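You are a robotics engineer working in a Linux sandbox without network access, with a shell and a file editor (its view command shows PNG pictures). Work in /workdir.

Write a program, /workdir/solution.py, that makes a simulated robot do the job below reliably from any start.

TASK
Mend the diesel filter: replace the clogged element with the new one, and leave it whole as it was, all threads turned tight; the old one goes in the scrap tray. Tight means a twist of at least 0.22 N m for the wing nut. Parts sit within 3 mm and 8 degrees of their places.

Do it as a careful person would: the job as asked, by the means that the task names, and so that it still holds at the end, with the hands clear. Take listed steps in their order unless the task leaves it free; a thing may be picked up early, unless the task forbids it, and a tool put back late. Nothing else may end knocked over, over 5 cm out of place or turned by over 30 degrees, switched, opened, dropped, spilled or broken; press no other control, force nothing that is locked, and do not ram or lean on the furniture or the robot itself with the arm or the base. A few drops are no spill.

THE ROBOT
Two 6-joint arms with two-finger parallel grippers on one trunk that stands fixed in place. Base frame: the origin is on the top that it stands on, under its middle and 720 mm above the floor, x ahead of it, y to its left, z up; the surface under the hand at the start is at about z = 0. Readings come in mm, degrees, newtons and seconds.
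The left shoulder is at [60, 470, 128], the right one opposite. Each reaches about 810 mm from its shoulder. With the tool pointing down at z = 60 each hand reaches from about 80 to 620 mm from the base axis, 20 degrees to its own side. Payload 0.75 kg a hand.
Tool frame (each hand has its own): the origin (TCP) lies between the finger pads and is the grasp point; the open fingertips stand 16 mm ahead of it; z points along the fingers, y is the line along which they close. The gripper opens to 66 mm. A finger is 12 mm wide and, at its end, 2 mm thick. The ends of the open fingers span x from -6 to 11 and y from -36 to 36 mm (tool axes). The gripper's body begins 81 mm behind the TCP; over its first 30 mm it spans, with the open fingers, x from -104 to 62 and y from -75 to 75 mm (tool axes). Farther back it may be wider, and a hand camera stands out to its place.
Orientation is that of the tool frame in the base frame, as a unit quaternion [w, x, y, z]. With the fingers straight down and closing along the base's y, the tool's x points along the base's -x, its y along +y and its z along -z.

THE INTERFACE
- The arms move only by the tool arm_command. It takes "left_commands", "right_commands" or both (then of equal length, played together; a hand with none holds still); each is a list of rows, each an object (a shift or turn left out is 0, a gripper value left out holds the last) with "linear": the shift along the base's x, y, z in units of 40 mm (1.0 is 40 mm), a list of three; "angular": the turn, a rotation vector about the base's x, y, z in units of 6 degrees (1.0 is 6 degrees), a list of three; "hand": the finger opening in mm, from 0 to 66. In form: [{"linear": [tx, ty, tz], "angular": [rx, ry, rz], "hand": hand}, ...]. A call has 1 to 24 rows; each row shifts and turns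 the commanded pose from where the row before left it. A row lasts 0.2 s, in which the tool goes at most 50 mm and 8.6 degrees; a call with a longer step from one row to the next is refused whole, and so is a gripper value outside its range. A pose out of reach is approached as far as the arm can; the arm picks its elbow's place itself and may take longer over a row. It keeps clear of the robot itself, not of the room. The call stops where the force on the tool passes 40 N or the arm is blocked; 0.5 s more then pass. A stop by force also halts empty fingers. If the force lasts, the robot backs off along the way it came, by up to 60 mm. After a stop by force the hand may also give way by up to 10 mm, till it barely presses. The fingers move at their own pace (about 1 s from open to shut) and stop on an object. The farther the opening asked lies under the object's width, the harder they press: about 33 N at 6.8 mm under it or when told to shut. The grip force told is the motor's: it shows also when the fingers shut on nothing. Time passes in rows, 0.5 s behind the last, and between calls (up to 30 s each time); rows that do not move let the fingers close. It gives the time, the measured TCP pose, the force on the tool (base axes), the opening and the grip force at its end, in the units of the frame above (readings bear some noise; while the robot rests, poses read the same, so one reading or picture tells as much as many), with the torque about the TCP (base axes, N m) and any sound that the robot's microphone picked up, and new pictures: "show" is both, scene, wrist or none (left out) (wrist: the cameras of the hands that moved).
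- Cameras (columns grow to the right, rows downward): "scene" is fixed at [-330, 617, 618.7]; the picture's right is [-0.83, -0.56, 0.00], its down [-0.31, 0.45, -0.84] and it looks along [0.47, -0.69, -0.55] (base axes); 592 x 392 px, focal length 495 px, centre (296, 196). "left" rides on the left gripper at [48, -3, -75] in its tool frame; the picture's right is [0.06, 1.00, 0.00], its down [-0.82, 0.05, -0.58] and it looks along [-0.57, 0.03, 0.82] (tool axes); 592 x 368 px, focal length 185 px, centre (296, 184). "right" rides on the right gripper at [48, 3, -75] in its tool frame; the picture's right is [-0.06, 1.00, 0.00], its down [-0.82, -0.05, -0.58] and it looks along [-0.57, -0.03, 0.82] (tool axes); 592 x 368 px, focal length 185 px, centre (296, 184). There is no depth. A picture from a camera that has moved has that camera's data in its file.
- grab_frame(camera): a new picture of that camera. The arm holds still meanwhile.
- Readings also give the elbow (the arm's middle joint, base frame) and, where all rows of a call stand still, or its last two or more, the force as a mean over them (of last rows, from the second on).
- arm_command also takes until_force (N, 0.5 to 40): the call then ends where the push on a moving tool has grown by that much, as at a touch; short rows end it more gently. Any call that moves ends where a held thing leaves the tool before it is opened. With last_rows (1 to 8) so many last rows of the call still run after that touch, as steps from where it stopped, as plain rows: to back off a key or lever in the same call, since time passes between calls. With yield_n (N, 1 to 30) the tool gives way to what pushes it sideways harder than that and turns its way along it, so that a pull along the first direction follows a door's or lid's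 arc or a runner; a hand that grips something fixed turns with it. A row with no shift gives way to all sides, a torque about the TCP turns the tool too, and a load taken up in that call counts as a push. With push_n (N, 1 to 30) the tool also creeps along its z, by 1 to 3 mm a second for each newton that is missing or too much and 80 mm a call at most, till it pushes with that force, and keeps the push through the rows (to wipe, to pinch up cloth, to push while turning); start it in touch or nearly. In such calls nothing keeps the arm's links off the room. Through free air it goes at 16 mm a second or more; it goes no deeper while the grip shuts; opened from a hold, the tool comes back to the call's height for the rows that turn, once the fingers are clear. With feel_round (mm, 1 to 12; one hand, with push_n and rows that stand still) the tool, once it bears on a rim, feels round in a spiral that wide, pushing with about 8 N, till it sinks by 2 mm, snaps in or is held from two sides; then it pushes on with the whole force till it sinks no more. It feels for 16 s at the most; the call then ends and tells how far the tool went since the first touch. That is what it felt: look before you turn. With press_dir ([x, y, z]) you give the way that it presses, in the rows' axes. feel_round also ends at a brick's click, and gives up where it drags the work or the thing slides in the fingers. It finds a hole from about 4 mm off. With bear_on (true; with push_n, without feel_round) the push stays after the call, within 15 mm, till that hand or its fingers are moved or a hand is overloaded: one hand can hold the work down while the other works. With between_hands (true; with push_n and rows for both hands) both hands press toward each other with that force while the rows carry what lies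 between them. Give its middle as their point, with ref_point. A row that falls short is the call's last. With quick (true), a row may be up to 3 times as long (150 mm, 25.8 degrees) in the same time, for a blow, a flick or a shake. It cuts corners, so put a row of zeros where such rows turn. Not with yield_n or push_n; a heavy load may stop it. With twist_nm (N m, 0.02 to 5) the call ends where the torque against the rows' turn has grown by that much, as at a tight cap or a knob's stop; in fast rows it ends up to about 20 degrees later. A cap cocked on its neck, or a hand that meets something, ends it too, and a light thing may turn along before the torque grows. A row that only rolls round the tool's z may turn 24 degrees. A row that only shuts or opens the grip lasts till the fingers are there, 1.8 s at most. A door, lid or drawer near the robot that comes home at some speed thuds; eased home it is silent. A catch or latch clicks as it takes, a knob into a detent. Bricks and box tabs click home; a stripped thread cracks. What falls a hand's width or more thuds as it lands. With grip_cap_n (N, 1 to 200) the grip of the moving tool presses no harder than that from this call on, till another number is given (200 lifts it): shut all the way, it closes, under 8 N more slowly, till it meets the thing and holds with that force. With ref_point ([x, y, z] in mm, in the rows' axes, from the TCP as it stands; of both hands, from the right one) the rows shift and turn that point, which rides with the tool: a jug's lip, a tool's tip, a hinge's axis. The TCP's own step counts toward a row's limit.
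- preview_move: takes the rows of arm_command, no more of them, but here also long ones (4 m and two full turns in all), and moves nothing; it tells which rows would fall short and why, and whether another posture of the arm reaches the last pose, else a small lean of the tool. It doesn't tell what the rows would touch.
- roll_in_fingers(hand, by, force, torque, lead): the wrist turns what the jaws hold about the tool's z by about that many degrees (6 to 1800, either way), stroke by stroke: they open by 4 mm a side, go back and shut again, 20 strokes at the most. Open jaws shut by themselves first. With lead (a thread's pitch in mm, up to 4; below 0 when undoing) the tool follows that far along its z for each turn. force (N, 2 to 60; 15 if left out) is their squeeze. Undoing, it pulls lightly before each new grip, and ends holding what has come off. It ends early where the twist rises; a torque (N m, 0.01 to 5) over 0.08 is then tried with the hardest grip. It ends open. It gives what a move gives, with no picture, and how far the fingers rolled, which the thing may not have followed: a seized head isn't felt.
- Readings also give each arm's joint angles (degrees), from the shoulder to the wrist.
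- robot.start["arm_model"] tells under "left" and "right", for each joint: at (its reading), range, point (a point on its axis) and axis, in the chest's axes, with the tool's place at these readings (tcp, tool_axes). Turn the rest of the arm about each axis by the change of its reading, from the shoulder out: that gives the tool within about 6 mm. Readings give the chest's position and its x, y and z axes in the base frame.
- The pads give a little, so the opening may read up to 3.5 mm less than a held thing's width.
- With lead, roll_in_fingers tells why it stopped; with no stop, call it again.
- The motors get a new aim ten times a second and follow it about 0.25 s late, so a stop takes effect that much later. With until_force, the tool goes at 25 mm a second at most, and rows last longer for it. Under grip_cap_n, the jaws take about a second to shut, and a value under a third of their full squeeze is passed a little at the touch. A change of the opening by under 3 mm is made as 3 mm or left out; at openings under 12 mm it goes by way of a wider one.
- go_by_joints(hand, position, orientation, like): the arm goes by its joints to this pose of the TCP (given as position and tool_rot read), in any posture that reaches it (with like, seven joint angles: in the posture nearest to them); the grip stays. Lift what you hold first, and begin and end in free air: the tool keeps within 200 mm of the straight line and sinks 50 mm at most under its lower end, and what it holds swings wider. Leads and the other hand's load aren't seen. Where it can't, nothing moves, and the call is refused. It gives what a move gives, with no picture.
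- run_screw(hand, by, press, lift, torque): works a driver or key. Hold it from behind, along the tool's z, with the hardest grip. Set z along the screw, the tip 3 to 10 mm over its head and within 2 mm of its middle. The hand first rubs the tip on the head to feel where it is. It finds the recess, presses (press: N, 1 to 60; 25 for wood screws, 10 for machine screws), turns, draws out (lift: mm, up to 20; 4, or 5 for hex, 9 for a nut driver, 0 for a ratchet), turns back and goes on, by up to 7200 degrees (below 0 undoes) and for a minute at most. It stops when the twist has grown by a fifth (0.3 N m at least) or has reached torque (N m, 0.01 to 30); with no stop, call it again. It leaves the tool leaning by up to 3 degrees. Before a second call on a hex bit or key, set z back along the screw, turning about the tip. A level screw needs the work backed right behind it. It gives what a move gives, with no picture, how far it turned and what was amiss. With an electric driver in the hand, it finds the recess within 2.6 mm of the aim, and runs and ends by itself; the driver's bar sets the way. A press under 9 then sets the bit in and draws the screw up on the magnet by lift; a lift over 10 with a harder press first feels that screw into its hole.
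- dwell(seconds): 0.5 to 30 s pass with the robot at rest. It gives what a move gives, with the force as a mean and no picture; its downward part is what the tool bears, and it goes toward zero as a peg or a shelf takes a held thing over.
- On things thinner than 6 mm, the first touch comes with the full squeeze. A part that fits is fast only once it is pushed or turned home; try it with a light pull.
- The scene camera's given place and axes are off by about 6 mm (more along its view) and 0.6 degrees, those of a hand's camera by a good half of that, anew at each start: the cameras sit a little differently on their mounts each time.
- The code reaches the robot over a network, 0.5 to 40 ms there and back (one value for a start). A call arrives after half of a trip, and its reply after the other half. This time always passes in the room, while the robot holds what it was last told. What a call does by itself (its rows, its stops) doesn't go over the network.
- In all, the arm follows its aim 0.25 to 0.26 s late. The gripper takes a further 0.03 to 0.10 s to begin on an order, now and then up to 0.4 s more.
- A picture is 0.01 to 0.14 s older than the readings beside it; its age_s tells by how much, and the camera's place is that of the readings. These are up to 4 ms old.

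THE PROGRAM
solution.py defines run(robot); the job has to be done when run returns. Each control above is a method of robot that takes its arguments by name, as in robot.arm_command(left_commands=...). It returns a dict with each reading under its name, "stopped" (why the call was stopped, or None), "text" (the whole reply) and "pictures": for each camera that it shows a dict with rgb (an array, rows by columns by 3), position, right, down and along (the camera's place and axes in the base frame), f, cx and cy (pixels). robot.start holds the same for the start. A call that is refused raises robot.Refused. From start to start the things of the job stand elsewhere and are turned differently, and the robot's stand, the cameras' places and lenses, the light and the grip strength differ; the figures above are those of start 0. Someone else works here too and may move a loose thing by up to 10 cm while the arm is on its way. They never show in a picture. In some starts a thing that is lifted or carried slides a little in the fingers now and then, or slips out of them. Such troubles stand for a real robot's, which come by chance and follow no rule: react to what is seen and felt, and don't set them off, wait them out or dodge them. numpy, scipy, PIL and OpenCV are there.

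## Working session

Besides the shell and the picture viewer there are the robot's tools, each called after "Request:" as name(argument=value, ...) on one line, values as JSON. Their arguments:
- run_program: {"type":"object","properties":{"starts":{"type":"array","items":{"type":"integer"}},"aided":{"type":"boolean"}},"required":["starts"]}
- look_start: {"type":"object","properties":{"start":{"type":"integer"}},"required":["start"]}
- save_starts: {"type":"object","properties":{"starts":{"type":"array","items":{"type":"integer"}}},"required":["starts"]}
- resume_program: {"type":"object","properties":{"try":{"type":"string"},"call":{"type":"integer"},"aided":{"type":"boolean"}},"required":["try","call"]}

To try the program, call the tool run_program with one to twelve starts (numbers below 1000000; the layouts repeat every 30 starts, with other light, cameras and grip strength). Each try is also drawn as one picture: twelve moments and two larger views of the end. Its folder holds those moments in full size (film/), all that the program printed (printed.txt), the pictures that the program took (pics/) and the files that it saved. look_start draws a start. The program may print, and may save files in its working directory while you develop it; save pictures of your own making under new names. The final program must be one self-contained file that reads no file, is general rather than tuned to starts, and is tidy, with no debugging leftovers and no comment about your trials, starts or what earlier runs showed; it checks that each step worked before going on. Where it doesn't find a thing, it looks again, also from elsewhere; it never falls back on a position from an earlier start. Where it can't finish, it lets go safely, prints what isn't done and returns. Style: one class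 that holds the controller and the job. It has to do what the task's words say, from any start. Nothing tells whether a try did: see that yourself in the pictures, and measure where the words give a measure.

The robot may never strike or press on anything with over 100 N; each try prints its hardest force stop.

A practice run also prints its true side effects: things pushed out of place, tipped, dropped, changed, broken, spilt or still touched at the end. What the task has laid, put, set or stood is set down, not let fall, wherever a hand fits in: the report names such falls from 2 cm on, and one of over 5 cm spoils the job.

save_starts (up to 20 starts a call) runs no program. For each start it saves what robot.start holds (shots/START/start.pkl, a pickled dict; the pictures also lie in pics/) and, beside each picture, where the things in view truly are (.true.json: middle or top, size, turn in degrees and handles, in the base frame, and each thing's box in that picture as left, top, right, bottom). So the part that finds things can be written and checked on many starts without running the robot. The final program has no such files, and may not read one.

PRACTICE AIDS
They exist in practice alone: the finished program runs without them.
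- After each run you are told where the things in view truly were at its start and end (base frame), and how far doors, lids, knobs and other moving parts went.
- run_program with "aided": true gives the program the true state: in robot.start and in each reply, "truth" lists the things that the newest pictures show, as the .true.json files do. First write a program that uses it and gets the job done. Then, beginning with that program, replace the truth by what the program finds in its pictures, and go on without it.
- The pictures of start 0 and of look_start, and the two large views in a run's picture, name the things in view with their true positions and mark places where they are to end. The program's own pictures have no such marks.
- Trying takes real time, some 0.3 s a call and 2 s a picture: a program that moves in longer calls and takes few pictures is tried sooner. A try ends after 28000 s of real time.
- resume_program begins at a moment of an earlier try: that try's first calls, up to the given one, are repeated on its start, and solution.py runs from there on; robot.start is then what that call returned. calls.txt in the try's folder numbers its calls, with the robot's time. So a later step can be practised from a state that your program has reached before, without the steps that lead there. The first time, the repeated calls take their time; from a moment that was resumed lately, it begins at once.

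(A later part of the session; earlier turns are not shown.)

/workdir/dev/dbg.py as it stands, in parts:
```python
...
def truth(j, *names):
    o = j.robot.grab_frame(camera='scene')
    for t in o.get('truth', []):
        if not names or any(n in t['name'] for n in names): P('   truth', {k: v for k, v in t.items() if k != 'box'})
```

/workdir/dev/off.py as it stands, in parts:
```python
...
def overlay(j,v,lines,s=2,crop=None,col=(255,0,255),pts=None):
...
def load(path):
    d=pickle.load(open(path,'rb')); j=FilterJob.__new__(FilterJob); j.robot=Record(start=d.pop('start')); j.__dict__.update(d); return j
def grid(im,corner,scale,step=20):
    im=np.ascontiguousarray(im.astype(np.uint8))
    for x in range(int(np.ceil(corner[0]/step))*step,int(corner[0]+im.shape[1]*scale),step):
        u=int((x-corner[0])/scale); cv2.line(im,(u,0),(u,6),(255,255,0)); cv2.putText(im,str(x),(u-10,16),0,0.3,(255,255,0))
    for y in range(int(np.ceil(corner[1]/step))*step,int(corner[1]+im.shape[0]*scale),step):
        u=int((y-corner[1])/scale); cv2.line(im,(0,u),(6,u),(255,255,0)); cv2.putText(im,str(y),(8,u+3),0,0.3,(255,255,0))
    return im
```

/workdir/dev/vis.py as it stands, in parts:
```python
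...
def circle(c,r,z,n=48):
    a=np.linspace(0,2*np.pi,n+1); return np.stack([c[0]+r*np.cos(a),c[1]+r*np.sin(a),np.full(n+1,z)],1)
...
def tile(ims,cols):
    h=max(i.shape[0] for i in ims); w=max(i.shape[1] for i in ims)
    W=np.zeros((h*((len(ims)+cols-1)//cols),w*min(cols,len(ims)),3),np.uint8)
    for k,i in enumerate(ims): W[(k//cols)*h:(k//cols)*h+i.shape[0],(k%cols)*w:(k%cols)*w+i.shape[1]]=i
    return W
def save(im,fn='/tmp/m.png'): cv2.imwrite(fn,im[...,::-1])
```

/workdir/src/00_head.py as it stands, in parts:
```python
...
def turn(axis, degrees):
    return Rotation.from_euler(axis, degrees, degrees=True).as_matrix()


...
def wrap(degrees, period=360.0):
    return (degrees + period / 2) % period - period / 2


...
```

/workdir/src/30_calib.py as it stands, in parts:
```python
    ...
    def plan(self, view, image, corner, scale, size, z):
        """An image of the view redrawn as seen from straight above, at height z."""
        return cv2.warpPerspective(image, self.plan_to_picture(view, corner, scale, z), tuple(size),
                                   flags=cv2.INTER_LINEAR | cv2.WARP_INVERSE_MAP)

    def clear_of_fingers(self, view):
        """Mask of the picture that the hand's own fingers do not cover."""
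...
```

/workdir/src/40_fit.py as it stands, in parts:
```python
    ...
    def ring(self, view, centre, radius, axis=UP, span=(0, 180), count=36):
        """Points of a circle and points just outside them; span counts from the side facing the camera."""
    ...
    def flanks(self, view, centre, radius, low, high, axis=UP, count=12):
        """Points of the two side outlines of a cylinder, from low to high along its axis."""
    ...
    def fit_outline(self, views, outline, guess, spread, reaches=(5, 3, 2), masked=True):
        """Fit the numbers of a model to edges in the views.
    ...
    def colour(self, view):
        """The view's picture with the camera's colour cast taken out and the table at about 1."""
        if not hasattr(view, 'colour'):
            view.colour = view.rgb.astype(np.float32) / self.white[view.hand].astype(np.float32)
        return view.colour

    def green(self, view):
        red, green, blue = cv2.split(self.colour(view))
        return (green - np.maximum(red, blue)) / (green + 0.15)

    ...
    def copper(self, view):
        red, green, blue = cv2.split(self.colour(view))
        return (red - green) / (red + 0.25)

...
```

Request:
run_program(starts=[20,21,22,23,24,25,26,27,28,29], aided=true)

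```text
start 20: the program ran to its end; ended at 52 s after 49 calls; force stops 0; side effects: none; picture: runs/033_start20/film.png
truly, at the start (base frame, mm): filter head middle [166.0, -21.0, 72.0], turned -98.0 degrees; new element middle [131.0, 179.0, 39.0], turned 25.0 degrees; filter cover middle [166.0, -21.0, 87.0], turned -98.0 degrees; copper washer middle [166.0, -21.0, 135.0], turned -98.0 degrees; wing nut middle [166.0, -21.0, 147.0], turned -98.0 degrees; scrap top [97.0, -253.0, 4.0], turned -109.0 degrees; thick short bolt middle [502.0, 419.0, 11.0], turned 67.0 degrees; big nut middle [519.0, 471.0, 9.0], turned -70.0 degrees; thin short bolt middle [528.0, 455.0, 9.0], turned 105.0 degrees; ball stud middle [594.0, 462.0, 16.0], turned to -0.0 degrees (shut 0.0, open 22.0); bolt nut middle [611.0, 520.0, 12.0], turned -94.0 degrees; ball joint middle [630.0, 447.0, 14.0], turned 122.0 degrees; long bright bolt middle [638.0, 494.0, 13.0], turned 86.0 degrees; longer dark bolt middle [649.0, 517.0, 13.0], turned -94.0 degrees; longest bolt middle [665.0, 538.0, 12.0], turned 85.0 degrees; bolt nut middle [653.0, 574.0, 12.0], turned -97.0 degrees
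truly, at the end (base frame, mm): filter head middle [166.0, -21.0, 72.0], turned -98.0 degrees; new element middle [131.0, 179.0, 39.0], turned 25.0 degrees; filter cover middle [166.0, -21.0, 87.0], turned -98.0 degrees; copper washer middle [166.0, -21.0, 135.0], turned -98.0 degrees; wing nut middle [166.0, -21.0, 147.0], turned -98.0 degrees; scrap top [97.0, -253.0, 4.0], turned -109.0 degrees; scrap tray middle [97.0, -253.0, 18.0], turned -109.0 degrees; filter board middle [86.0, 221.0, 11.0], turned -103.0 degrees; leaflet middle [432.0, -31.0, 133.0], turned -96.0 degrees; thick short bolt middle [502.0, 419.0, 11.0], turned 67.0 degrees; thin short bolt middle [528.0, 455.0, 9.0], turned 105.0 degrees; big nut middle [519.0, 471.0, 9.0], turned -70.0 degrees
truly, parts that move: ball stud turns from 0 (shut) to 22 (open) degrees: -0 at the start, -0 to -0 on the way, -0 at the end

start 21: the program ran to its end; ended at 53 s after 49 calls; force stops 0; side effects: none; picture: runs/033_start21/film.png
truly, at the start (base frame, mm): filter head middle [203.0, 4.0, 72.0], turned -108.0 degrees; new element middle [141.0, 252.0, 39.0], turned -127.0 degrees; filter cover middle [203.0, 4.0, 87.0], turned -108.0 degrees; copper washer middle [203.0, 4.0, 135.0], turned -108.0 degrees; wing nut middle [203.0, 4.0, 147.0], turned -108.0 degrees; scrap top [115.0, -232.0, 4.0], turned -67.0 degrees; leaflet middle [472.0, 13.0, 133.0], turned -101.0 degrees; scrap tray middle [115.0, -232.0, 18.0], turned -67.0 degrees; filter board middle [112.0, 225.0, 11.0], turned -127.0 degrees
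truly, at the end (base frame, mm): filter head middle [203.0, 4.0, 72.0], turned -108.0 degrees; new element middle [141.0, 252.0, 39.0], turned -127.0 degrees; filter cover middle [203.0, 4.0, 87.0], turned -108.0 degrees; copper washer middle [203.0, 4.0, 135.0], turned -108.0 degrees; wing nut middle [203.0, 4.0, 147.0], turned -108.0 degrees; scrap top [115.0, -232.0, 4.0], turned -67.0 degrees; scrap tray middle [115.0, -232.0, 18.0], turned -67.0 degrees; filter board middle [112.0, 225.0, 11.0], turned -127.0 degrees; thick short bolt middle [502.0, 469.0, 11.0], turned 67.0 degrees; leaflet middle [472.0, 13.0, 133.0], turned -101.0 degrees

start 22: the program ran to its end; ended at 53 s after 49 calls; force stops 0; side effects: none; picture: runs/033_start22/film.png
truly, at the start (base frame, mm): filter head middle [227.0, -22.0, 72.0], turned -107.0 degrees; new element middle [166.0, 200.0, 39.0], turned 68.0 degrees; filter cover middle [227.0, -22.0, 87.0], turned -107.0 degrees; wing nut middle [227.0, -22.0, 147.0], turned -107.0 degrees; leaflet middle [437.0, -70.0, 133.0], turned -89.0 degrees; thick short bolt middle [502.0, 419.0, 11.0], turned 67.0 degrees; big nut middle [519.0, 471.0, 9.0], turned -70.0 degrees; thin short bolt middle [528.0, 455.0, 9.0], turned 105.0 degrees; ball stud middle [594.0, 462.0, 16.0], turned to -0.0 degrees (shut 0.0, open 22.0); bolt nut middle [611.0, 520.0, 12.0], turned -94.0 degrees; ball joint middle [630.0, 447.0, 14.0], turned 122.0 degrees; long bright bolt middle [638.0, 494.0, 13.0], turned 86.0 degrees; longer dark bolt middle [649.0, 517.0, 13.0], turned -94.0 degrees; longest bolt middle [665.0, 538.0, 12.0], turned 85.0 degrees; bolt nut middle [653.0, 574.0, 12.0], turned -97.0 degrees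; bolt nut middle [672.0, 492.0, 13.0], turned 86.0 degrees
truly, at the end (base frame, mm): filter head middle [227.0, -22.0, 72.0], turned -107.0 degrees; new element middle [166.0, 200.0, 39.0], turned 68.0 degrees; filter cover middle [227.0, -22.0, 87.0], turned -107.0 degrees; copper washer middle [227.0, -22.0, 135.0], turned -107.0 degrees; wing nut middle [227.0, -22.0, 147.0], turned -107.0 degrees; filter board middle [127.0, 219.0, 11.0], turned -75.0 degrees; scrap tray middle [59.0, -223.0, 18.0], turned -104.0 degrees; leaflet middle [437.0, -70.0, 133.0], turned -89.0 degrees; thick short bolt middle [502.0, 419.0, 11.0], turned 67.0 degrees; thin short bolt middle [528.0, 455.0, 9.0], turned 105.0 degrees; big nut middle [519.0, 471.0, 9.0], turned -70.0 degrees
truly, parts that move: ball stud turns from 0 (shut) to 22 (open) degrees: -0 at the start, -0 to -0 on the way, -0 at the end

start 23: the program ran to its end; ended at 52 s after 49 calls; force stops 0; side effects: none; picture: runs/033_start23/film.png
truly, at the start (base frame, mm): filter head middle [139.0, 21.0, 72.0], turned -100.0 degrees; new element middle [84.0, 275.0, 39.0], turned -147.0 degrees; filter cover middle [139.0, 21.0, 87.0], turned -100.0 degrees; copper washer middle [139.0, 21.0, 135.0], turned -100.0 degrees; wing nut middle [139.0, 21.0, 147.0], turned -100.0 degrees; scrap top [51.0, -216.0, 4.0], turned -88.0 degrees; leaflet middle [403.0, -21.0, 133.0], turned -73.0 degrees; scrap tray middle [51.0, -216.0, 18.0], turned -88.0 degrees; filter board middle [35.0, 266.0, 11.0], turned -90.0 degrees
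truly, at the end (base frame, mm): filter head middle [139.0, 21.0, 72.0], turned -100.0 degrees; new element middle [84.0, 275.0, 39.0], turned -147.0 degrees; filter cover middle [139.0, 21.0, 87.0], turned -100.0 degrees; copper washer middle [139.0, 21.0, 135.0], turned -100.0 degrees; wing nut middle [139.0, 21.0, 147.0], turned -100.0 degrees; scrap top [51.0, -216.0, 4.0], turned -88.0 degrees; scrap tray middle [51.0, -216.0, 18.0], turned -88.0 degrees; filter board middle [35.0, 266.0, 11.0], turned -90.0 degrees; leaflet middle [403.0, -21.0, 133.0], turned -73.0 degrees; thick short bolt middle [452.0, 469.0, 11.0], turned 67.0 degrees

start 24: the program ran to its end; ended at 53 s after 49 calls; force stops 0; side effects: none; picture: runs/033_start24/film.png
truly, at the start (base frame, mm): filter head middle [130.0, 11.0, 72.0], turned 83.0 degrees; new element middle [59.0, -196.0, 39.0], turned -54.0 degrees; filter cover middle [130.0, 11.0, 87.0], turned 83.0 degrees; copper washer middle [130.0, 11.0, 135.0], turned 83.0 degrees; wing nut middle [130.0, 11.0, 147.0], turned 83.0 degrees; scrap top [128.0, 239.0, 4.0], turned 122.0 degrees; scrap tray middle [128.0, 239.0, 18.0], turned 122.0 degrees; filter board middle [100.0, -224.0, 11.0], turned 102.0 degrees
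truly, at the end (base frame, mm): filter head middle [130.0, 11.0, 72.0], turned 83.0 degrees; new element middle [59.0, -196.0, 39.0], turned -54.0 degrees; filter cover middle [130.0, 11.0, 87.0], turned 83.0 degrees; copper washer middle [130.0, 11.0, 135.0], turned 83.0 degrees; wing nut middle [130.0, 11.0, 147.0], turned 83.0 degrees; scrap top [128.0, 239.0, 4.0], turned 122.0 degrees; scrap tray middle [128.0, 239.0, 18.0], turned 122.0 degrees; filter board middle [100.0, -224.0, 11.0], turned 102.0 degrees

start 25: the program ran to its end; ended at 53 s after 49 calls; force stops 0; side effects: none; picture: runs/033_start25/film.png
truly, at the start (base frame, mm): filter head middle [167.0, -54.0, 72.0], turned 95.0 degrees; new element middle [138.0, -226.0, 39.0], turned 24.0 degrees; filter cover middle [167.0, -54.0, 87.0], turned 95.0 degrees; copper washer middle [167.0, -54.0, 135.0], turned 95.0 degrees; wing nut middle [167.0, -54.0, 147.0], turned 95.0 degrees; scrap top [117.0, 226.0, 4.0], turned 58.0 degrees; filter board middle [137.0, -286.0, 11.0], turned 84.0 degrees; scrap tray middle [117.0, 226.0, 18.0], turned 58.0 degrees
truly, at the end (base frame, mm): filter head middle [167.0, -54.0, 72.0], turned 95.0 degrees; new element middle [138.0, -226.0, 39.0], turned 24.0 degrees; filter cover middle [167.0, -54.0, 87.0], turned 95.0 degrees; copper washer middle [167.0, -54.0, 135.0], turned 95.0 degrees; wing nut middle [167.0, -54.0, 147.0], turned 95.0 degrees; scrap top [117.0, 226.0, 4.0], turned 58.0 degrees; filter board middle [137.0, -286.0, 11.0], turned 84.0 degrees; scrap tray middle [117.0, 226.0, 18.0], turned 58.0 degrees

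start 26: the program ran to its end; ended at 53 s after 49 calls; force stops 0; side effects: none; picture: runs/033_start26/film.png
truly, at the start (base frame, mm): filter head middle [239.0, -35.0, 72.0], turned -81.0 degrees; new element middle [177.0, 244.0, 39.0], turned 76.0 degrees; filter cover middle [239.0, -35.0, 87.0], turned -81.0 degrees; copper washer middle [239.0, -35.0, 135.0], turned -81.0 degrees; wing nut middle [239.0, -35.0, 147.0], turned -81.0 degrees; scrap top [51.0, -249.0, 4.0], turned -109.0 degrees; leaflet middle [458.0, -79.0, 133.0], turned -93.0 degrees; pebble middle [611.0, -347.0, 4.0], turned -13.0 degrees; filter board middle [117.0, 230.0, 11.0], turned -90.0 degrees; tile chip middle [647.0, -380.0, 4.0], turned 42.0 degrees; scrap tray middle [51.0, -249.0, 18.0], turned -109.0 degrees
truly, at the end (base frame, mm): filter head middle [239.0, -35.0, 72.0], turned -81.0 degrees; new element middle [177.0, 244.0, 39.0], turned 76.0 degrees; filter cover middle [239.0, -35.0, 87.0], turned -81.0 degrees; copper washer middle [239.0, -35.0, 135.0], turned -81.0 degrees; wing nut middle [239.0, -35.0, 147.0], turned -81.0 degrees; scrap top [51.0, -249.0, 4.0], turned -109.0 degrees; filter board middle [117.0, 230.0, 11.0], turned -90.0 degrees; scrap tray middle [51.0, -249.0, 18.0], turned -109.0 degrees; leaflet middle [458.0, -79.0, 133.0], turned -93.0 degrees; thick short bolt middle [502.0, 419.0, 11.0], turned 67.0 degrees; thin short bolt middle [528.0, 455.0, 9.0], turned 105.0 degrees; big nut middle [519.0, 471.0, 9.0], turned -70.0 degrees

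start 27: the program ran to its end; ended at 52 s after 49 calls; force stops 0; side effects: none; picture: runs/033_start27/film.png
truly, at the start (base frame, mm): filter head middle [161.0, -10.0, 72.0], turned 124.0 degrees; new element middle [159.0, -197.0, 39.0], turned 157.0 degrees; filter cover middle [161.0, -10.0, 87.0], turned 124.0 degrees; wing nut middle [161.0, -10.0, 147.0], turned 124.0 degrees; scrap top [110.0, 223.0, 4.0], turned 117.0 degrees; scrap tray middle [110.0, 223.0, 18.0], turned 117.0 degrees; filter board middle [130.0, -243.0, 11.0], turned 64.0 degrees
truly, at the end (base frame, mm): filter head middle [161.0, -10.0, 72.0], turned 124.0 degrees; new element middle [159.0, -197.0, 39.0], turned 157.0 degrees; filter cover middle [161.0, -10.0, 87.0], turned 124.0 degrees; wing nut middle [161.0, -10.0, 147.0], turned 124.0 degrees; scrap top [110.0, 223.0, 4.0], turned 117.0 degrees; filter board middle [130.0, -243.0, 11.0], turned 64.0 degrees; scrap tray middle [110.0, 223.0, 18.0], turned 117.0 degrees

start 28: the program ran to its end; ended at 53 s after 49 calls; force stops 0; side effects: none; picture: runs/033_start28/film.png
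truly, at the start (base frame, mm): filter head middle [188.0, -16.0, 72.0], turned -85.0 degrees; new element middle [40.0, 265.0, 39.0], turned 52.0 degrees; filter cover middle [188.0, -16.0, 87.0], turned -85.0 degrees; wing nut middle [188.0, -16.0, 147.0], turned -85.0 degrees; scrap top [12.0, -203.0, 4.0], turned -81.0 degrees; thick short bolt middle [452.0, 469.0, 11.0], turned 67.0 degrees; thin short bolt middle [478.0, 505.0, 9.0], turned 105.0 degrees; big nut middle [469.0, 521.0, 9.0], turned -70.0 degrees; ball stud middle [544.0, 512.0, 16.0], turned to -0.0 degrees (shut 0.0, open 22.0); leaflet middle [402.0, 84.0, 133.0], turned -86.0 degrees; ball joint middle [580.0, 497.0, 14.0], turned 122.0 degrees; scrap tray middle [12.0, -203.0, 18.0], turned -81.0 degrees; long bright bolt middle [588.0, 544.0, 13.0], turned 86.0 degrees; longer dark bolt middle [599.0, 567.0, 13.0], turned -94.0 degrees; parts tray middle [618.0, 466.0, 14.0], turned -51.0 degrees; longest bolt middle [615.0, 588.0, 12.0], turned 85.0 degrees
truly, at the end (base frame, mm): filter head middle [188.0, -16.0, 72.0], turned -85.0 degrees; new element middle [40.0, 265.0, 39.0], turned 52.0 degrees; filter cover middle [188.0, -16.0, 87.0], turned -85.0 degrees; copper washer middle [188.0, -16.0, 135.0], turned -85.0 degrees; wing nut middle [188.0, -16.0, 147.0], turned -85.0 degrees; scrap top [12.0, -203.0, 4.0], turned -81.0 degrees; leaflet middle [402.0, 84.0, 133.0], turned -86.0 degrees; filter board middle [49.0, 243.0, 11.0], turned -67.0 degrees; scrap tray middle [12.0, -203.0, 18.0], turned -81.0 degrees; thick short bolt middle [452.0, 469.0, 11.0], turned 67.0 degrees; thin short bolt middle [478.0, 505.0, 9.0], turned 105.0 degrees
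truly, parts that move: ball stud turns from 0 (shut) to 22 (open) degrees: -0 at the start, -0 to -0 on the way, -0 at the end

start 29: the program ran to its end; ended at 54 s after 49 calls; force stops 0; side effects: none; picture: runs/033_start29/film.png
truly, at the start (base frame, mm): filter head middle [135.0, 33.0, 72.0], turned 99.0 degrees; new element middle [123.0, -259.0, 39.0], turned -158.0 degrees; filter cover middle [135.0, 33.0, 87.0], turned 99.0 degrees; wing nut middle [135.0, 33.0, 147.0], turned 99.0 degrees; scrap tray middle [136.0, 253.0, 18.0], turned 61.0 degrees
truly, at the end (base frame, mm): filter head middle [135.0, 33.0, 72.0], turned 99.0 degrees; new element middle [123.0, -259.0, 39.0], turned -158.0 degrees; filter cover middle [135.0, 33.0, 87.0], turned 99.0 degrees; copper washer middle [135.0, 33.0, 135.0], turned 99.0 degrees; wing nut middle [135.0, 33.0, 147.0], turned 99.0 degrees; scrap top [136.0, 253.0, 4.0], turned 61.0 degrees; scrap tray middle [136.0, 253.0, 18.0], turned 61.0 degrees; filter board middle [105.0, -200.0, 11.0], turned 92.0 degrees
```

```bash
cd /workdir && for d in runs/03[123]_start*; do echo -n "$d "; head -1 $d/out.txt | cut -c1-50; done
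```

```text
runs/031_start0 0.21752279882790687 [158.09  60.72] 12 60 [array([
runs/031_start1 0.2890541363565165 [224.29 -44.77] 12 56 [array([ 
runs/031_start2 0.26540812564582433 [139.62 -39.18] 12 52 [array([
runs/031_start3 0.26879474374315937 [127.4   32.49] 12 51 [array([
runs/031_start4 0.2242522366213838 [171.72  34.49] 12 50 [array([ 
runs/031_start5 0.2591534822668234 [161.87  29.42] 12 59 [array([-
runs/031_start6 0.25071242495240204 [144.75 -24.41] 12 50 [array([
runs/031_start7 0.2572900626936132 [169.31  10.4 ] 12 55 [array([-
runs/031_start8 0.24251322542332374 [156.88  12.98] 12 55 [array([
runs/031_start9 0.275010318027902 [154.3  -38.43] 12 51 [array([ 0
runs/032_start10 0.23822040811865827 [229.24 -33.66] 12 59 [array([
runs/032_start11 runs/032_start12 0.25319314022192274 [150.8  -28.87] 12 52 [array([
runs/032_start13 0.29886871132896836 [181.37 -22.18] 12 59 [array([
runs/032_start14 0.22261018951068443 [203.74  -4.  ] 12 61 [array([
runs/032_start15 0.21905206069949076 [242.67   4.55] 12 59 [array([
runs/032_start16 0.23538090016261262 [129.65  14.21] 12 54 [array([
runs/032_start17 0.26499383203509763 [143.64  25.5 ] 12 54 [array([
runs/032_start18 0.2150731965978131 [201.25 -21.97] 12 62 [array([-
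runs/032_start19 0.2312094254733792 [137.88  30.89] 12 51 [array([-
runs/033_start20 0.23383642843691513 [164.28 -22.83] 12 55 [array([
runs/033_start21 0.24256019145288216 [201.49   3.83] 12 58 [array([
runs/033_start22 0.24254730031647753 [235.3  -15.71] 12 63 [array([
runs/033_start23 0.19538202871344276 [140.91  20.66] 12 52 [array([
runs/033_start24 0.2083571743168481 [130.38  13.47] 12 52 [array([ 
runs/033_start25 0.2736768194939917 [165.8  -56.88] 12 54 [array([ 
runs/033_start26 0.25193117044411356 [239.09 -36.92] 12 60 [array([
runs/033_start27 0.25338156949464696 [158.3   -9.65] 12 53 [array([
runs/033_start28 0.2773703839483066 [198.75 -16.41] 12 63 [array([ 
runs/033_start29 0.28747168729942746 [130.69  30.91] 12 51 [array([
```

```bash
cd /workdir && cat > /tmp/a.py <<'EOF'
exec(open('/workdir/dev/off.py').read())
import os
SURV={int(d.split('start')[1]):d+'/state.pkl' for d in glob.glob('/workdir/runs/03[123]_start*') if os.path.exists(d+'/state.pkl')}
ims=[]
for s in sorted(SURV)[:30:2]:
    j=load(SURV[s]); corner=np.array([-80,-420]); sc=2.0; size=(250,420)
    L=[]
    for v in j.survey:
        seen=j.plan(v,j.clear_of_fingers(v),corner,sc,size,0)>250
        f=j.plan(v,v.rgb,corner,sc,size,0).astype(np.float32); f[~seen]=np.nan; L.append(f)
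    m=np.nan_to_num(np.nanmedian(np.array(L),0))
    im=grid(m,corner,sc,100); cv2.putText(im,str(s),(100,40),0,0.7,(255,0,255),2); ims.append(im)
save(tile(ims,5))
s=pickle.load(open('/workdir/shots/11/start.pkl','rb')); print(s['text'][:900])
EOF
python3 /tmp/a.py 2>&1 | grep -v Warn | tail -22
```

```text
  m=np.nan_to_num(np.nanmedian(np.array(L),0))
time_s: 0.0
left_position: [286.9, 30.1, 269.4]
left_tool_rot: [-0.004, 0.003, 1.0, 0.008]
left_force: [-0.3, -1.1, 1.1]
left_ft_torque: [0.01, 0.04, -0.04]
left_gripper_width: 66.0
left_gripper_force: 0.0
left_joint angles: [62.7, 40.0, 0.0, 20.0, 0.0, 121.0, 62.4]
left_elbow: [169.9, 258.1, 319.1]
right_position: [288.9, -203.2, 271.9]
right_tool_rot: [-0.004, -0.003, 1.0, -0.004]
right_force: [-0.1, -0.4, -0.5]
right_ft_torque: [0.0, 0.01, -0.04]
right_gripper_width: 66.0
right_gripper_force: 0.1
right_joint angles: [49.3, -0.4, 0.0, 82.1, 0.1, 99.0, 49.0]
right_elbow: [96.9, -425.9, 428.0]
chest position: [-0.2, 0.1, 128.0]
chest axes: [[1.0, -0.0002, 0.0], [0.0002, 1.0, 0.0], [0.0, 0.0, 1.0]]
```

View /tmp/m.png

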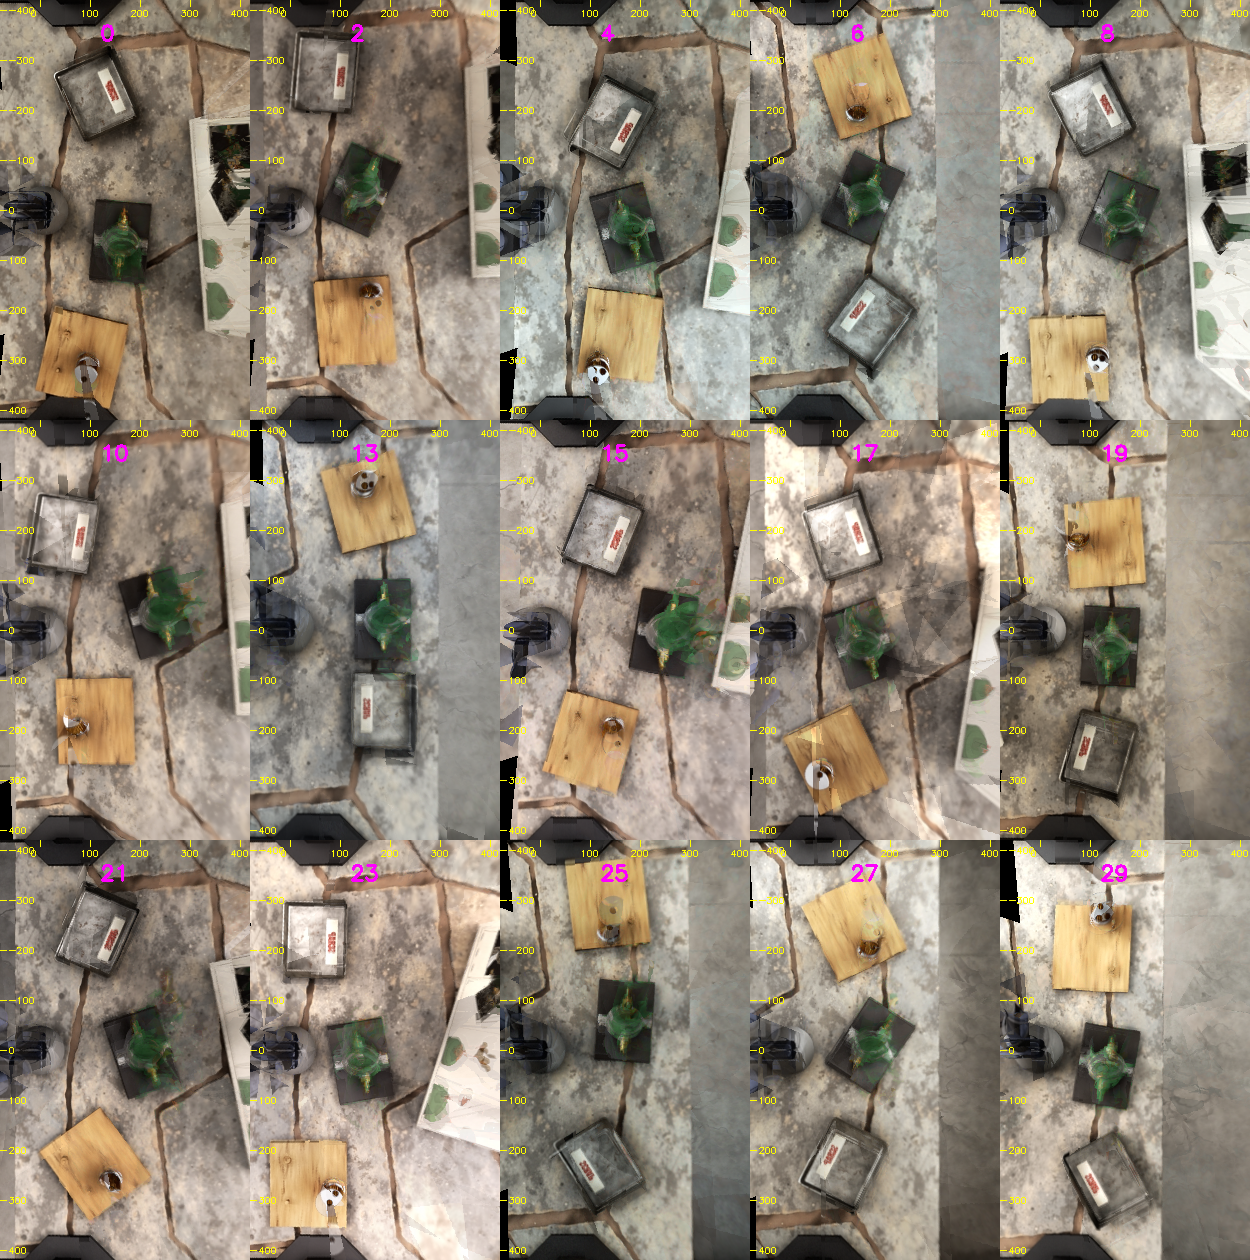

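```bash
cd /workdir && cat >> dev/off.py <<'EOF'
import os
SURV={int(d.split('start')[1]):d+'/state.pkl' for d in glob.glob('/workdir/runs/03[123]_start*') if os.path.exists(d+'/state.pkl')}
def mosaic(j,corner,sc,size,z=0,views=None):
    import warnings; L=[]
    for v in views or j.survey:
        seen=j.plan(v,j.clear_of_fingers(v),corner,sc,size,z)>250
        f=j.plan(v,v.rgb,corner,sc,size,z).astype(np.float32); f[~seen]=np.nan; L.append(f)
    with warnings.catch_warnings():
        warnings.simplefilter('ignore'); return np.nan_to_num(np.nanmedian(np.array(L),0)).astype(np.uint8)
EOF
cat > /tmp/a.py <<'EOF'
exec(open('/workdir/dev/off.py').read())
def agree(j,corner,sc,size,z):
    L=[]
    for v in j.survey:
        seen=cv2.erode(j.plan(v,j.clear_of_fingers(v),corner,sc,size,z),np.ones((7,7)))>250
        g=np.log(j.plan(v,cv2.GaussianBlur(v.rgb.astype(np.float32).mean(2),(0,0),0.7),corner,sc,size,z)+10)
        d=cv2.GaussianBlur(g,(0,0),0.8)-cv2.GaussianBlur(g,(0,0),2.5)
        d=d/np.sqrt(cv2.GaussianBlur(d*d,(0,0),2.5)+2e-5)
        L.append((v,d*seen,cv2.GaussianBlur(d*d,(0,0),4)))
    S=[]
    for a in range(len(L)):
        for b in range(a):
            if np.linalg.norm(L[a][0].position-L[b][0].position)>60:
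                S.append(cv2.GaussianBlur(L[a][1]*L[b][1],(0,0),4)/np.sqrt(L[a][2]*L[b][2]+1e-4))
    return np.sort(S,0)[-2:].mean(0)
ims=[]
for s in (0,4,6,8,13,17,19,23,27,29):
    j=load(SURV[s]); corner=np.array([-80,-420]); sc=2.0; size=(250,420)
    t=time.time(); a=agree(j,corner,sc,size,0); b=agree(j,corner,sc,size,9); print(time.time()-t)
    m=mosaic(j,corner,sc,size)
    ok=(a>0.7)&(a>b+0.03); bo=(b>0.7)&(b>a+0.03)
    m[ok]=m[ok]*0.6+np.array([0,0,100]); m[bo]=m[bo]*0.6+np.array([100,0,0])
    im=grid(m,corner,sc,100); cv2.putText(im,str(s),(100,40),0,0.7,(255,0,255),2); ims.append(im)
save(tile(ims,5))
EOF
python3 /tmp/a.py 2>&1 | tail -3
```

```text
0.3200502395629883
0.32083892822265625
0.322019100189209
```

View /tmp/m.png

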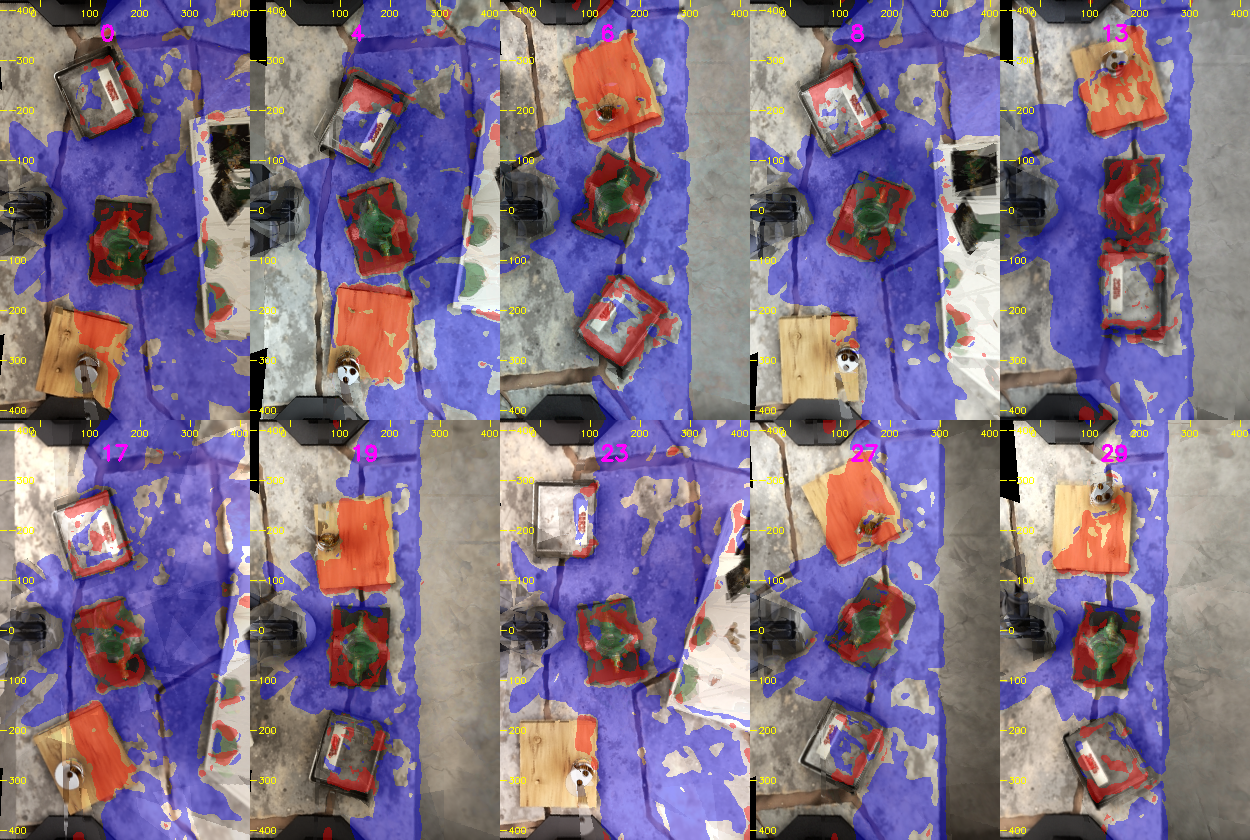

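```bash
cd /workdir && cat > /tmp/a.py <<'EOF'
exec(open('/workdir/dev/off.py').read())
def edge_field(j,views,corner,sc,size,z):
    def field(v):
        flat=j.plan(v,np.sqrt(j.colour(v)),corner,sc,size,z)
        flat=cv2.GaussianBlur(flat,(0,0),0.7)
        g=cv2.Sobel(flat,-1,1,0)+1j*cv2.Sobel(flat,-1,0,1)
        return (g*g).sum(2)/((np.abs(g)**2).sum(2)+0.15)
    tot,cnt=0,0
    for v in views:
        seen=cv2.erode(j.plan(v,j.clear_of_fingers(v),corner,sc,size,z),np.ones((3,3)))>250
        tot=tot+field(v)*seen; cnt=cnt+seen
    return tot/(cnt+0.5)
def match(field,pts,normals,sc):
    half=int(np.abs(pts).max()/sc)+2; K=np.zeros((2*half+1,)*2,complex)
    np.add.at(K,(np.round(pts[:,1]/sc).astype(int)+half,np.round(pts[:,0]/sc).astype(int)+half),np.exp(2j*normals)/len(pts))
    return cv2.filter2D(field.real.astype(np.float32),-1,K.real.astype(np.float32))+cv2.filter2D(field.imag.astype(np.float32),-1,K.imag.astype(np.float32))
def circ(r):
    a=np.linspace(0,2*np.pi,180,endpoint=False); return np.c_[np.cos(a),np.sin(a)]*r,a
def rect(a,b,yaw):
    t=np.linspace(-0.85,0.85,60); o=np.ones(60)
    p=np.concatenate([np.c_[t*a,o*b],np.c_[t*a,-o*b],np.c_[o*a,t*b],np.c_[-o*a,t*b]]); n=np.repeat([np.pi/2,np.pi/2,0,0],60)
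    return p@turn('z',yaw)[:2,:2].T,n+np.radians(yaw)
def top2(S,corner,sc,r):
    S=S.copy(); out=[]
    for k in range(2):
        i=np.unravel_index(S.argmax(),S.shape); out.append((corner+sc*np.array(i[::-1]),float(S.max()))); cv2.circle(S,i[::-1],int(r/sc),-1,-1)
    return out
for s in sorted(SURV):
    j=load(SURV[s]); corner=np.array([-80,-420]); sc=1.5; size=(300,560)
    off=j.c-np.array(j.truth['filter head']['centre'][:2])
    F=edge_field(j,j.survey,corner,sc,size,69)
    e=top2(0.7*match(F,*circ(22.3),sc)+0.3*match(F,*circ(5.3),sc),corner,sc,25)
    F=edge_field(j,j.survey,corner,2.5,(180,336),35)
    ys=np.arange(0,180,3); S=np.array([match(F,*rect(74,59,y),2.5) for y in ys])
    t=top2(S.max(0),corner,2.5,60)
    T=j.truth
    print(s,'el',e[0][0]-T['new element']['centre'][:2]-off,'%.2f %.2f'%(e[0][1],e[1][1]),'tray',t[0][0]-T['scrap tray']['centre'][:2]-off,'%.2f %.2f'%(t[0][1],t[1][1]),wrap(ys[np.unravel_index(S.argmax(),S.shape)[0]]-T['scrap tray']['yaw'],180))
EOF
python3 /tmp/a.py 2>&1 | tail -33
```

```text
0 el [ 0.41 -1.72] 0.67 0.27 tray [1.91 3.78] 0.60 0.37 0.0
1 el [-1.29 -2.73] 0.64 0.24 tray [-1.29  3.27] 0.54 0.35 1.0
2 el [ 1.88 -1.82] 0.75 0.21 tray [-4.62 -0.82] 0.55 0.30 0.0
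3 el [0.1  1.01] 0.61 0.28 tray [-2.4   0.01] 0.61 0.35 -1.0
4 el [-0.72 -0.99] 0.74 0.17 tray [-0.22  0.51] 0.65 0.33 2.0
5 el [ 0.13 -0.92] 0.67 0.26 tray [2.13 5.08] 0.56 0.33 1.0
6 el [-1.75  0.91] 0.77 0.22 tray [ 1.75 -4.09] 0.65 0.36 -1.0
7 el [ 1.19 -0.9 ] 0.69 0.28 tray [0.69 3.6 ] 0.63 0.41 -1.0
8 el [-1.38 -0.98] 0.78 0.27 tray [0.12 2.52] 0.60 0.36 0.0
9 el [ 2.7  -0.57] 0.77 0.25 tray [0.2  2.93] 0.61 0.31 0.0
10 el [ 1.76 -0.34] 0.70 0.18 tray [1.26 1.66] 0.63 0.29 0.0
12 el [2.2  1.87] 0.71 0.18 tray [-1.3  -1.13] 0.58 0.39 0.0
13 el [1.13 1.18] 0.80 0.17 tray [-2.37  0.18] 0.72 0.33 0.0
14 el [ 1.76 -1.5 ] 0.76 0.16 tray [-1.24  4.  ] 0.56 0.30 -2.0
15 el [-1.17 -1.55] 0.73 0.19 tray [3.33 1.45] 0.68 0.32 0.0
16 el [-0.15 -1.71] 0.75 0.25 tray [1.85 2.29] 0.60 0.32 2.0
17 el [ 1.36 -0.5 ] 0.66 0.20 tray [-1.64  6.5 ] 0.58 0.32 0.0
18 el [-0.75 -0.03] 0.77 0.22 tray [-2.25 -2.53] 0.71 0.38 2.0
19 el [1.12 1.11] 0.70 0.18 tray [-2.88 -2.39] 0.62 0.29 0.0
20 el [ 0.72 -0.17] 0.79 0.23 tray [-0.28  2.33] 0.55 0.31 -2.0
21 el [-0.49 -1.33] 0.72 0.18 tray [-0.99  2.17] 0.66 0.28 1.0
22 el [-2.3  -2.29] 0.73 0.17 tray [ 7.7  -3.29] 0.50 0.33 2.0
23 el [ 0.59 -1.66] 0.72 0.21 tray [2.09 1.34] 0.57 0.30 1.0
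24 el [-1.38  0.03] 0.75 0.19 tray [ 1.62 -3.97] 0.75 0.29 1.0
25 el [-2.3   0.88] 0.71 0.18 tray [ 4.2  -3.12] 0.59 0.34 -1.0
26 el [ 5.41 -0.58] 0.73 0.21 tray [-1.09  3.42] 0.60 0.30 -2.0
27 el [-0.8   0.15] 0.72 0.18 tray [ 2.7  -3.35] 0.53 0.38 0.0
28 el [2.75 0.91] 0.63 0.27 tray [2.25 3.41] 0.61 0.39 0.0
29 el [2.31 0.09] 0.64 0.17 tray [ 0.81 -0.91] 0.56 0.30 2.0
```

```bash
cd /workdir && cat > /tmp/a.py <<'EOF'
exec(open('/workdir/dev/off.py').read())
ims=[]
for r in ('022','023','025'):
    j=load('/workdir/runs/%s_start0/state.pkl'%r); c=j.c+[0.5,0.4]
    for k,v in enumerate(j.vs):
        if np.linalg.norm(v.tcp[:2]-c)<40:
            im=overlay(j,v,[],s=2.2,crop=(np.r_[c,80],70)); cv2.putText(im,'%s %d %s z%d'%(r,k,v.hand,v.tcp[2]),(3,14),0,0.5,(255,255,0)); ims.append(im)
print(len(ims)); save(tile(ims,4))
EOF
python3 /tmp/a.py 2>&1 | tail -33
```

```text
21
```

View /tmp/m.png

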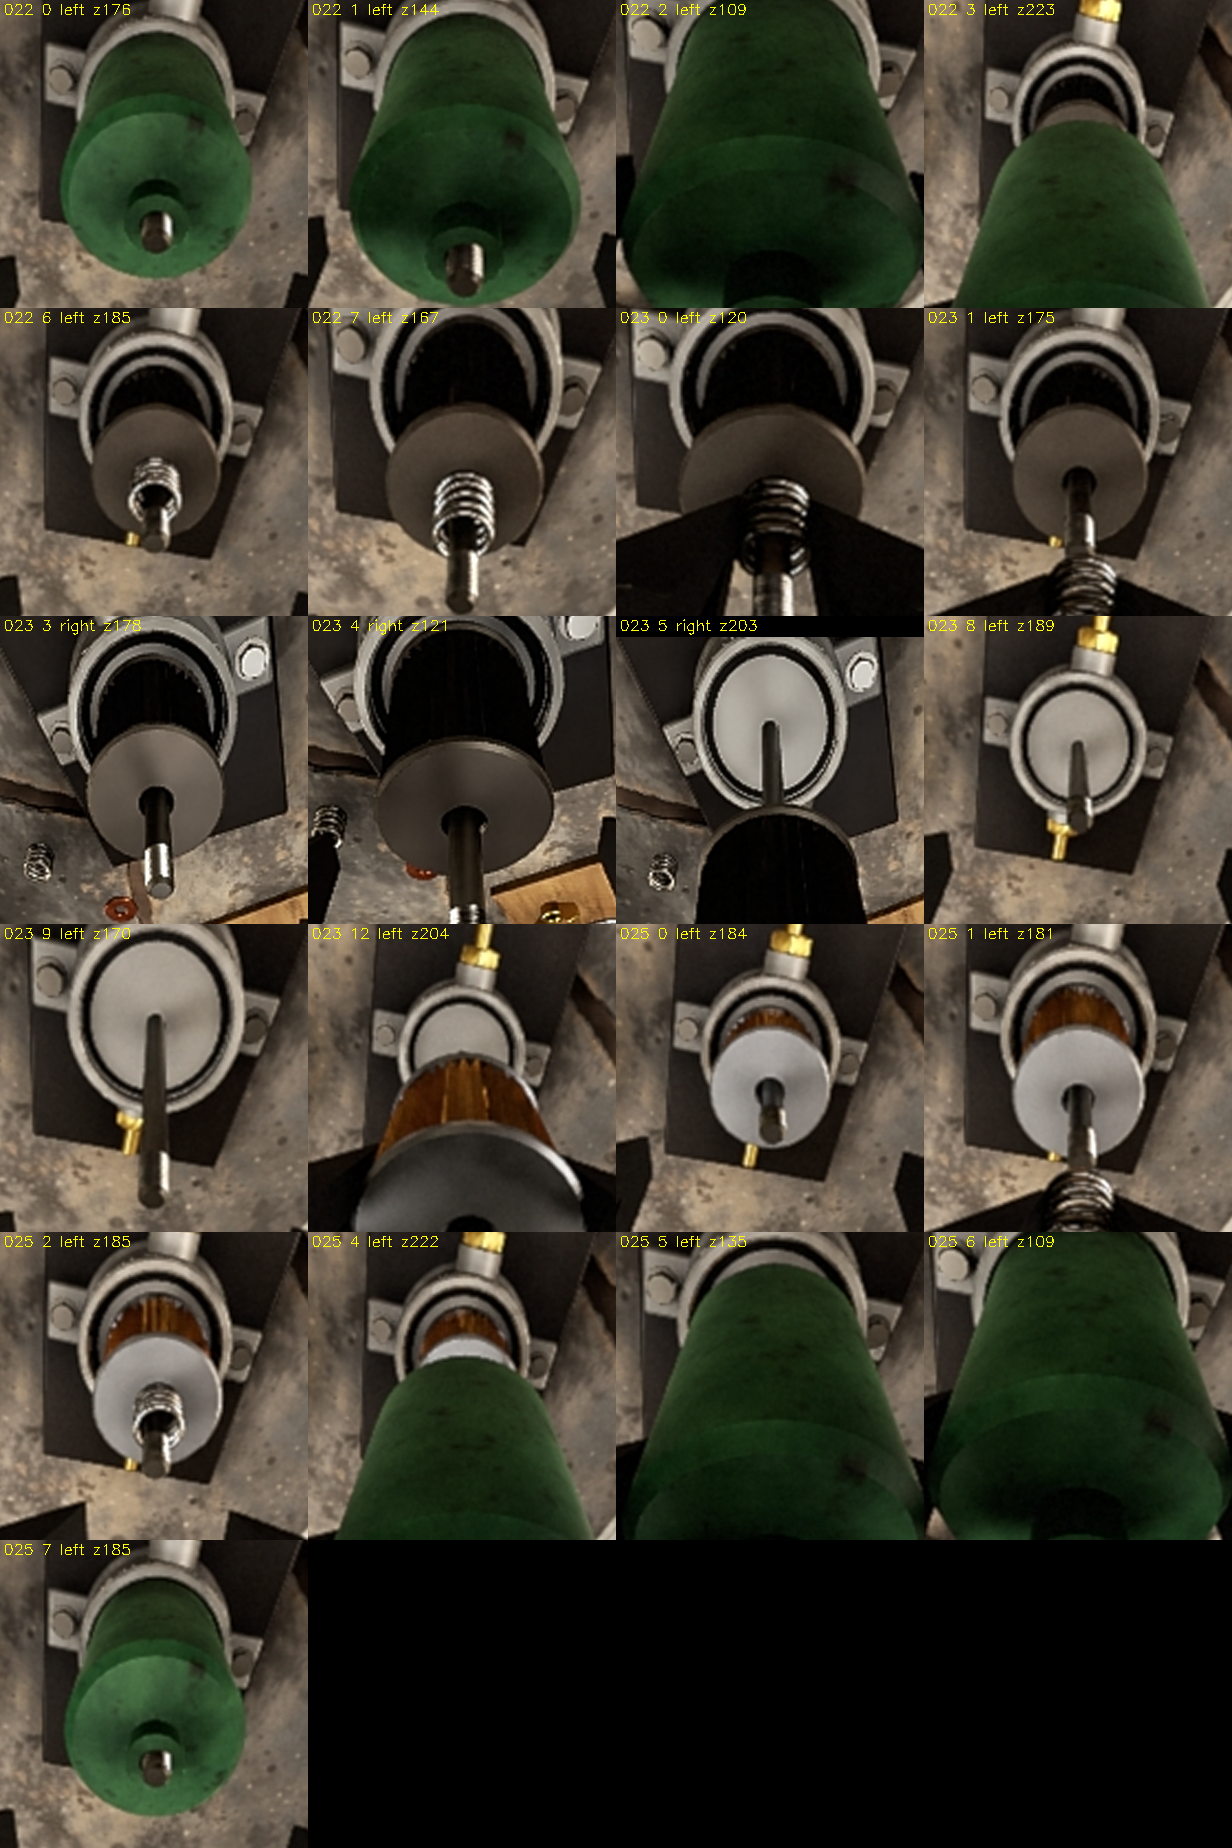

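```bash
cd /workdir && cat > /tmp/a.py <<'EOF'
exec(open('/workdir/dev/off.py').read())
j=load('/workdir/runs/023_start0/state.pkl'); c=j.c+[0.5,0.4]
def grey(v): return np.sqrt(j.colour(v).mean(2))
for k in (8,9,5):
    v=j.vs[k]
    for z,r,sg,sp in ((40,26,1,(0,180)),(46,31,-1,(0,90)),(46,34.5,1,(100,180))):
        n,sh=j.fit_outline([v],lambda v,n:[(sg*grey(v),j.ring(v,np.r_[n[:2],z],n[2],span=sp))],np.r_[c,r],[2,2,2],(3,2,2)); print(k,z,n-np.r_[c,0],sh)
def cup(v,n):
    g=grey(v); return [(g,j.ring(v,np.r_[n,40],26.2,span=(0,75),count=24)),(-g,j.ring(v,np.r_[n,46],30.9,span=(0,75),count=24))]
for r in ('022','023','025'):
    j=load('/workdir/runs/%s_start0/state.pkl'%r)
    for k,v in enumerate(j.vs):
        if np.linalg.norm(v.tcp[:2]-c)<40 and v.tcp[2]>160:
            n,sh=j.fit_outline([v],cup,c,[3,3],(4,3,2)); print(r,k,v.hand,'cup',n-c,'%.2f'%sh,end='   ')
            n,sh=j.fit_outline([v],lambda v,n:[(j.green(v),j.ring(v,np.r_[n,120],29,span=(60,180))),(j.green(v),j.flanks(v,np.r_[n,40],29,20,78))],c,[3,3],(4,3,2)); print('cover',n-c,'%.2f'%sh)
for r in ('026','028'):
    j=load('/workdir/runs/%s_start0/state.pkl'%r)
    for k,v in enumerate(j.vs):
        if np.linalg.norm(v.tcp[:2]-c)<40 and v.tcp[2]>180:
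            n,sh=j.fit_outline([v],lambda v,n:[(j.green(v),j.ring(v,np.r_[n,120],29,span=(60,180))),(j.green(v),j.flanks(v,np.r_[n,40],29,20,78))],c,[3,3],(4,3,2)); print(r,k,'cover',n-c,'%.2f'%sh,end='  ')
            n,sh=j.fit_outline([v],lambda v,n:[(j.copper(v),j.ring(v,np.r_[n,137],12,span=(80,180))),(j.copper(v),j.ring(v,np.r_[n,134],12,span=(0,80)))],c,[3,3],(4,3,2)); print('washer',n-c,'%.2f'%sh,end=' ')
            n,sh=j.fit_outline([v],lambda v,n:[(j.colour(v),j.ring(v,np.r_[n,142],4,span=(90,180),count=12)),(j.colour(v),j.flanks(v,np.r_[n,137],4,0,5,count=4))],c,[3,3],(3,2,1.5)); print('tip',n-c,'%.2f'%sh)
EOF
python3 /tmp/a.py 2>&1 | tail -43
```

```text
8 40 [-0.13  0.77 26.09] 0.9714285714285714
8 46 [-0.72  2.21 27.67] 1.0
8 46 [-0.29  0.98 34.24] 0.96875
9 40 [ 0.04  0.72 25.95] 1.0
9 46 [-0.53  2.42 28.07] 1.0
9 46 [ 0.03  1.25 34.  ] 0.9142857142857143
5 40 [-0.38  1.12 25.68] 0.9722222222222222
5 46 [-0.51 -0.49 28.48] 1.0
5 46 [-0.36  0.58 33.77] 0.8823529411764706
022 0 left cup [0.28 0.44] 0.89   cover [-0.71  1.87] 0.92
022 3 left cup [ 0.99 -0.15] 0.60   cover [ 0.12 -3.92] 0.51
022 6 left cup [ 0.63 -0.29] 0.62   cover [ 1.81 -4.65] 0.43
022 7 left cup [0.47 0.62] 0.79   cover [ 0.65 -2.67] 0.50
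023 1 left cup [ 0.58 -0.62] 0.69   cover [ 1.44 -2.33] 0.69
023 3 right cup [0.37 1.58] 0.94   cover [-0.64  0.39] 0.56
023 5 right cup [-0.22  1.89] 0.87   cover [-1.33 -1.39] 0.62
023 8 left cup [-0.12  0.6 ] 0.65   cover [ 1.48 -3.51] 0.60
023 9 left cup [0.13 0.43] 0.62   cover [ 1.01 -1.85] 0.67
023 12 left cup [-0.23  0.78] 0.65   cover [ 2.34 -1.56] 0.58
025 0 left cup [ 1.28 -0.64] 0.54   cover [ 1.18 -5.01] 0.58
025 1 left cup [ 1.1  -0.24] 0.61   cover [ 1.04 -1.2 ] 0.59
025 2 left cup [ 0.32 -0.7 ] 0.67   cover [ 2.22 -4.13] 0.76
025 4 left cup [ 0.55 -0.69] 0.56   cover [-0.58 -3.46] 0.60
025 7 left cup [ 0.29 -0.2 ] 0.81   cover [-0.66  0.61] 0.83
026 0 cover [-0.98 -0.15] 0.75  washer [0.36 1.02] 0.60 tip [-1.4  0.8] 0.89
026 5 cover [-0.75  0.02] 0.61  washer [ 1.48 -2.71] 0.70 tip [-1.11  1.69] 0.93
028 1 cover [-0.91  0.05] 0.68  washer [-0.12 -0.02] 0.82 tip [-0.12  1.34] 0.90
028 5 cover [0.75 0.25] 0.70  washer [-0.57 -0.15] 0.79 tip [-0.5  -0.17] 0.89
```

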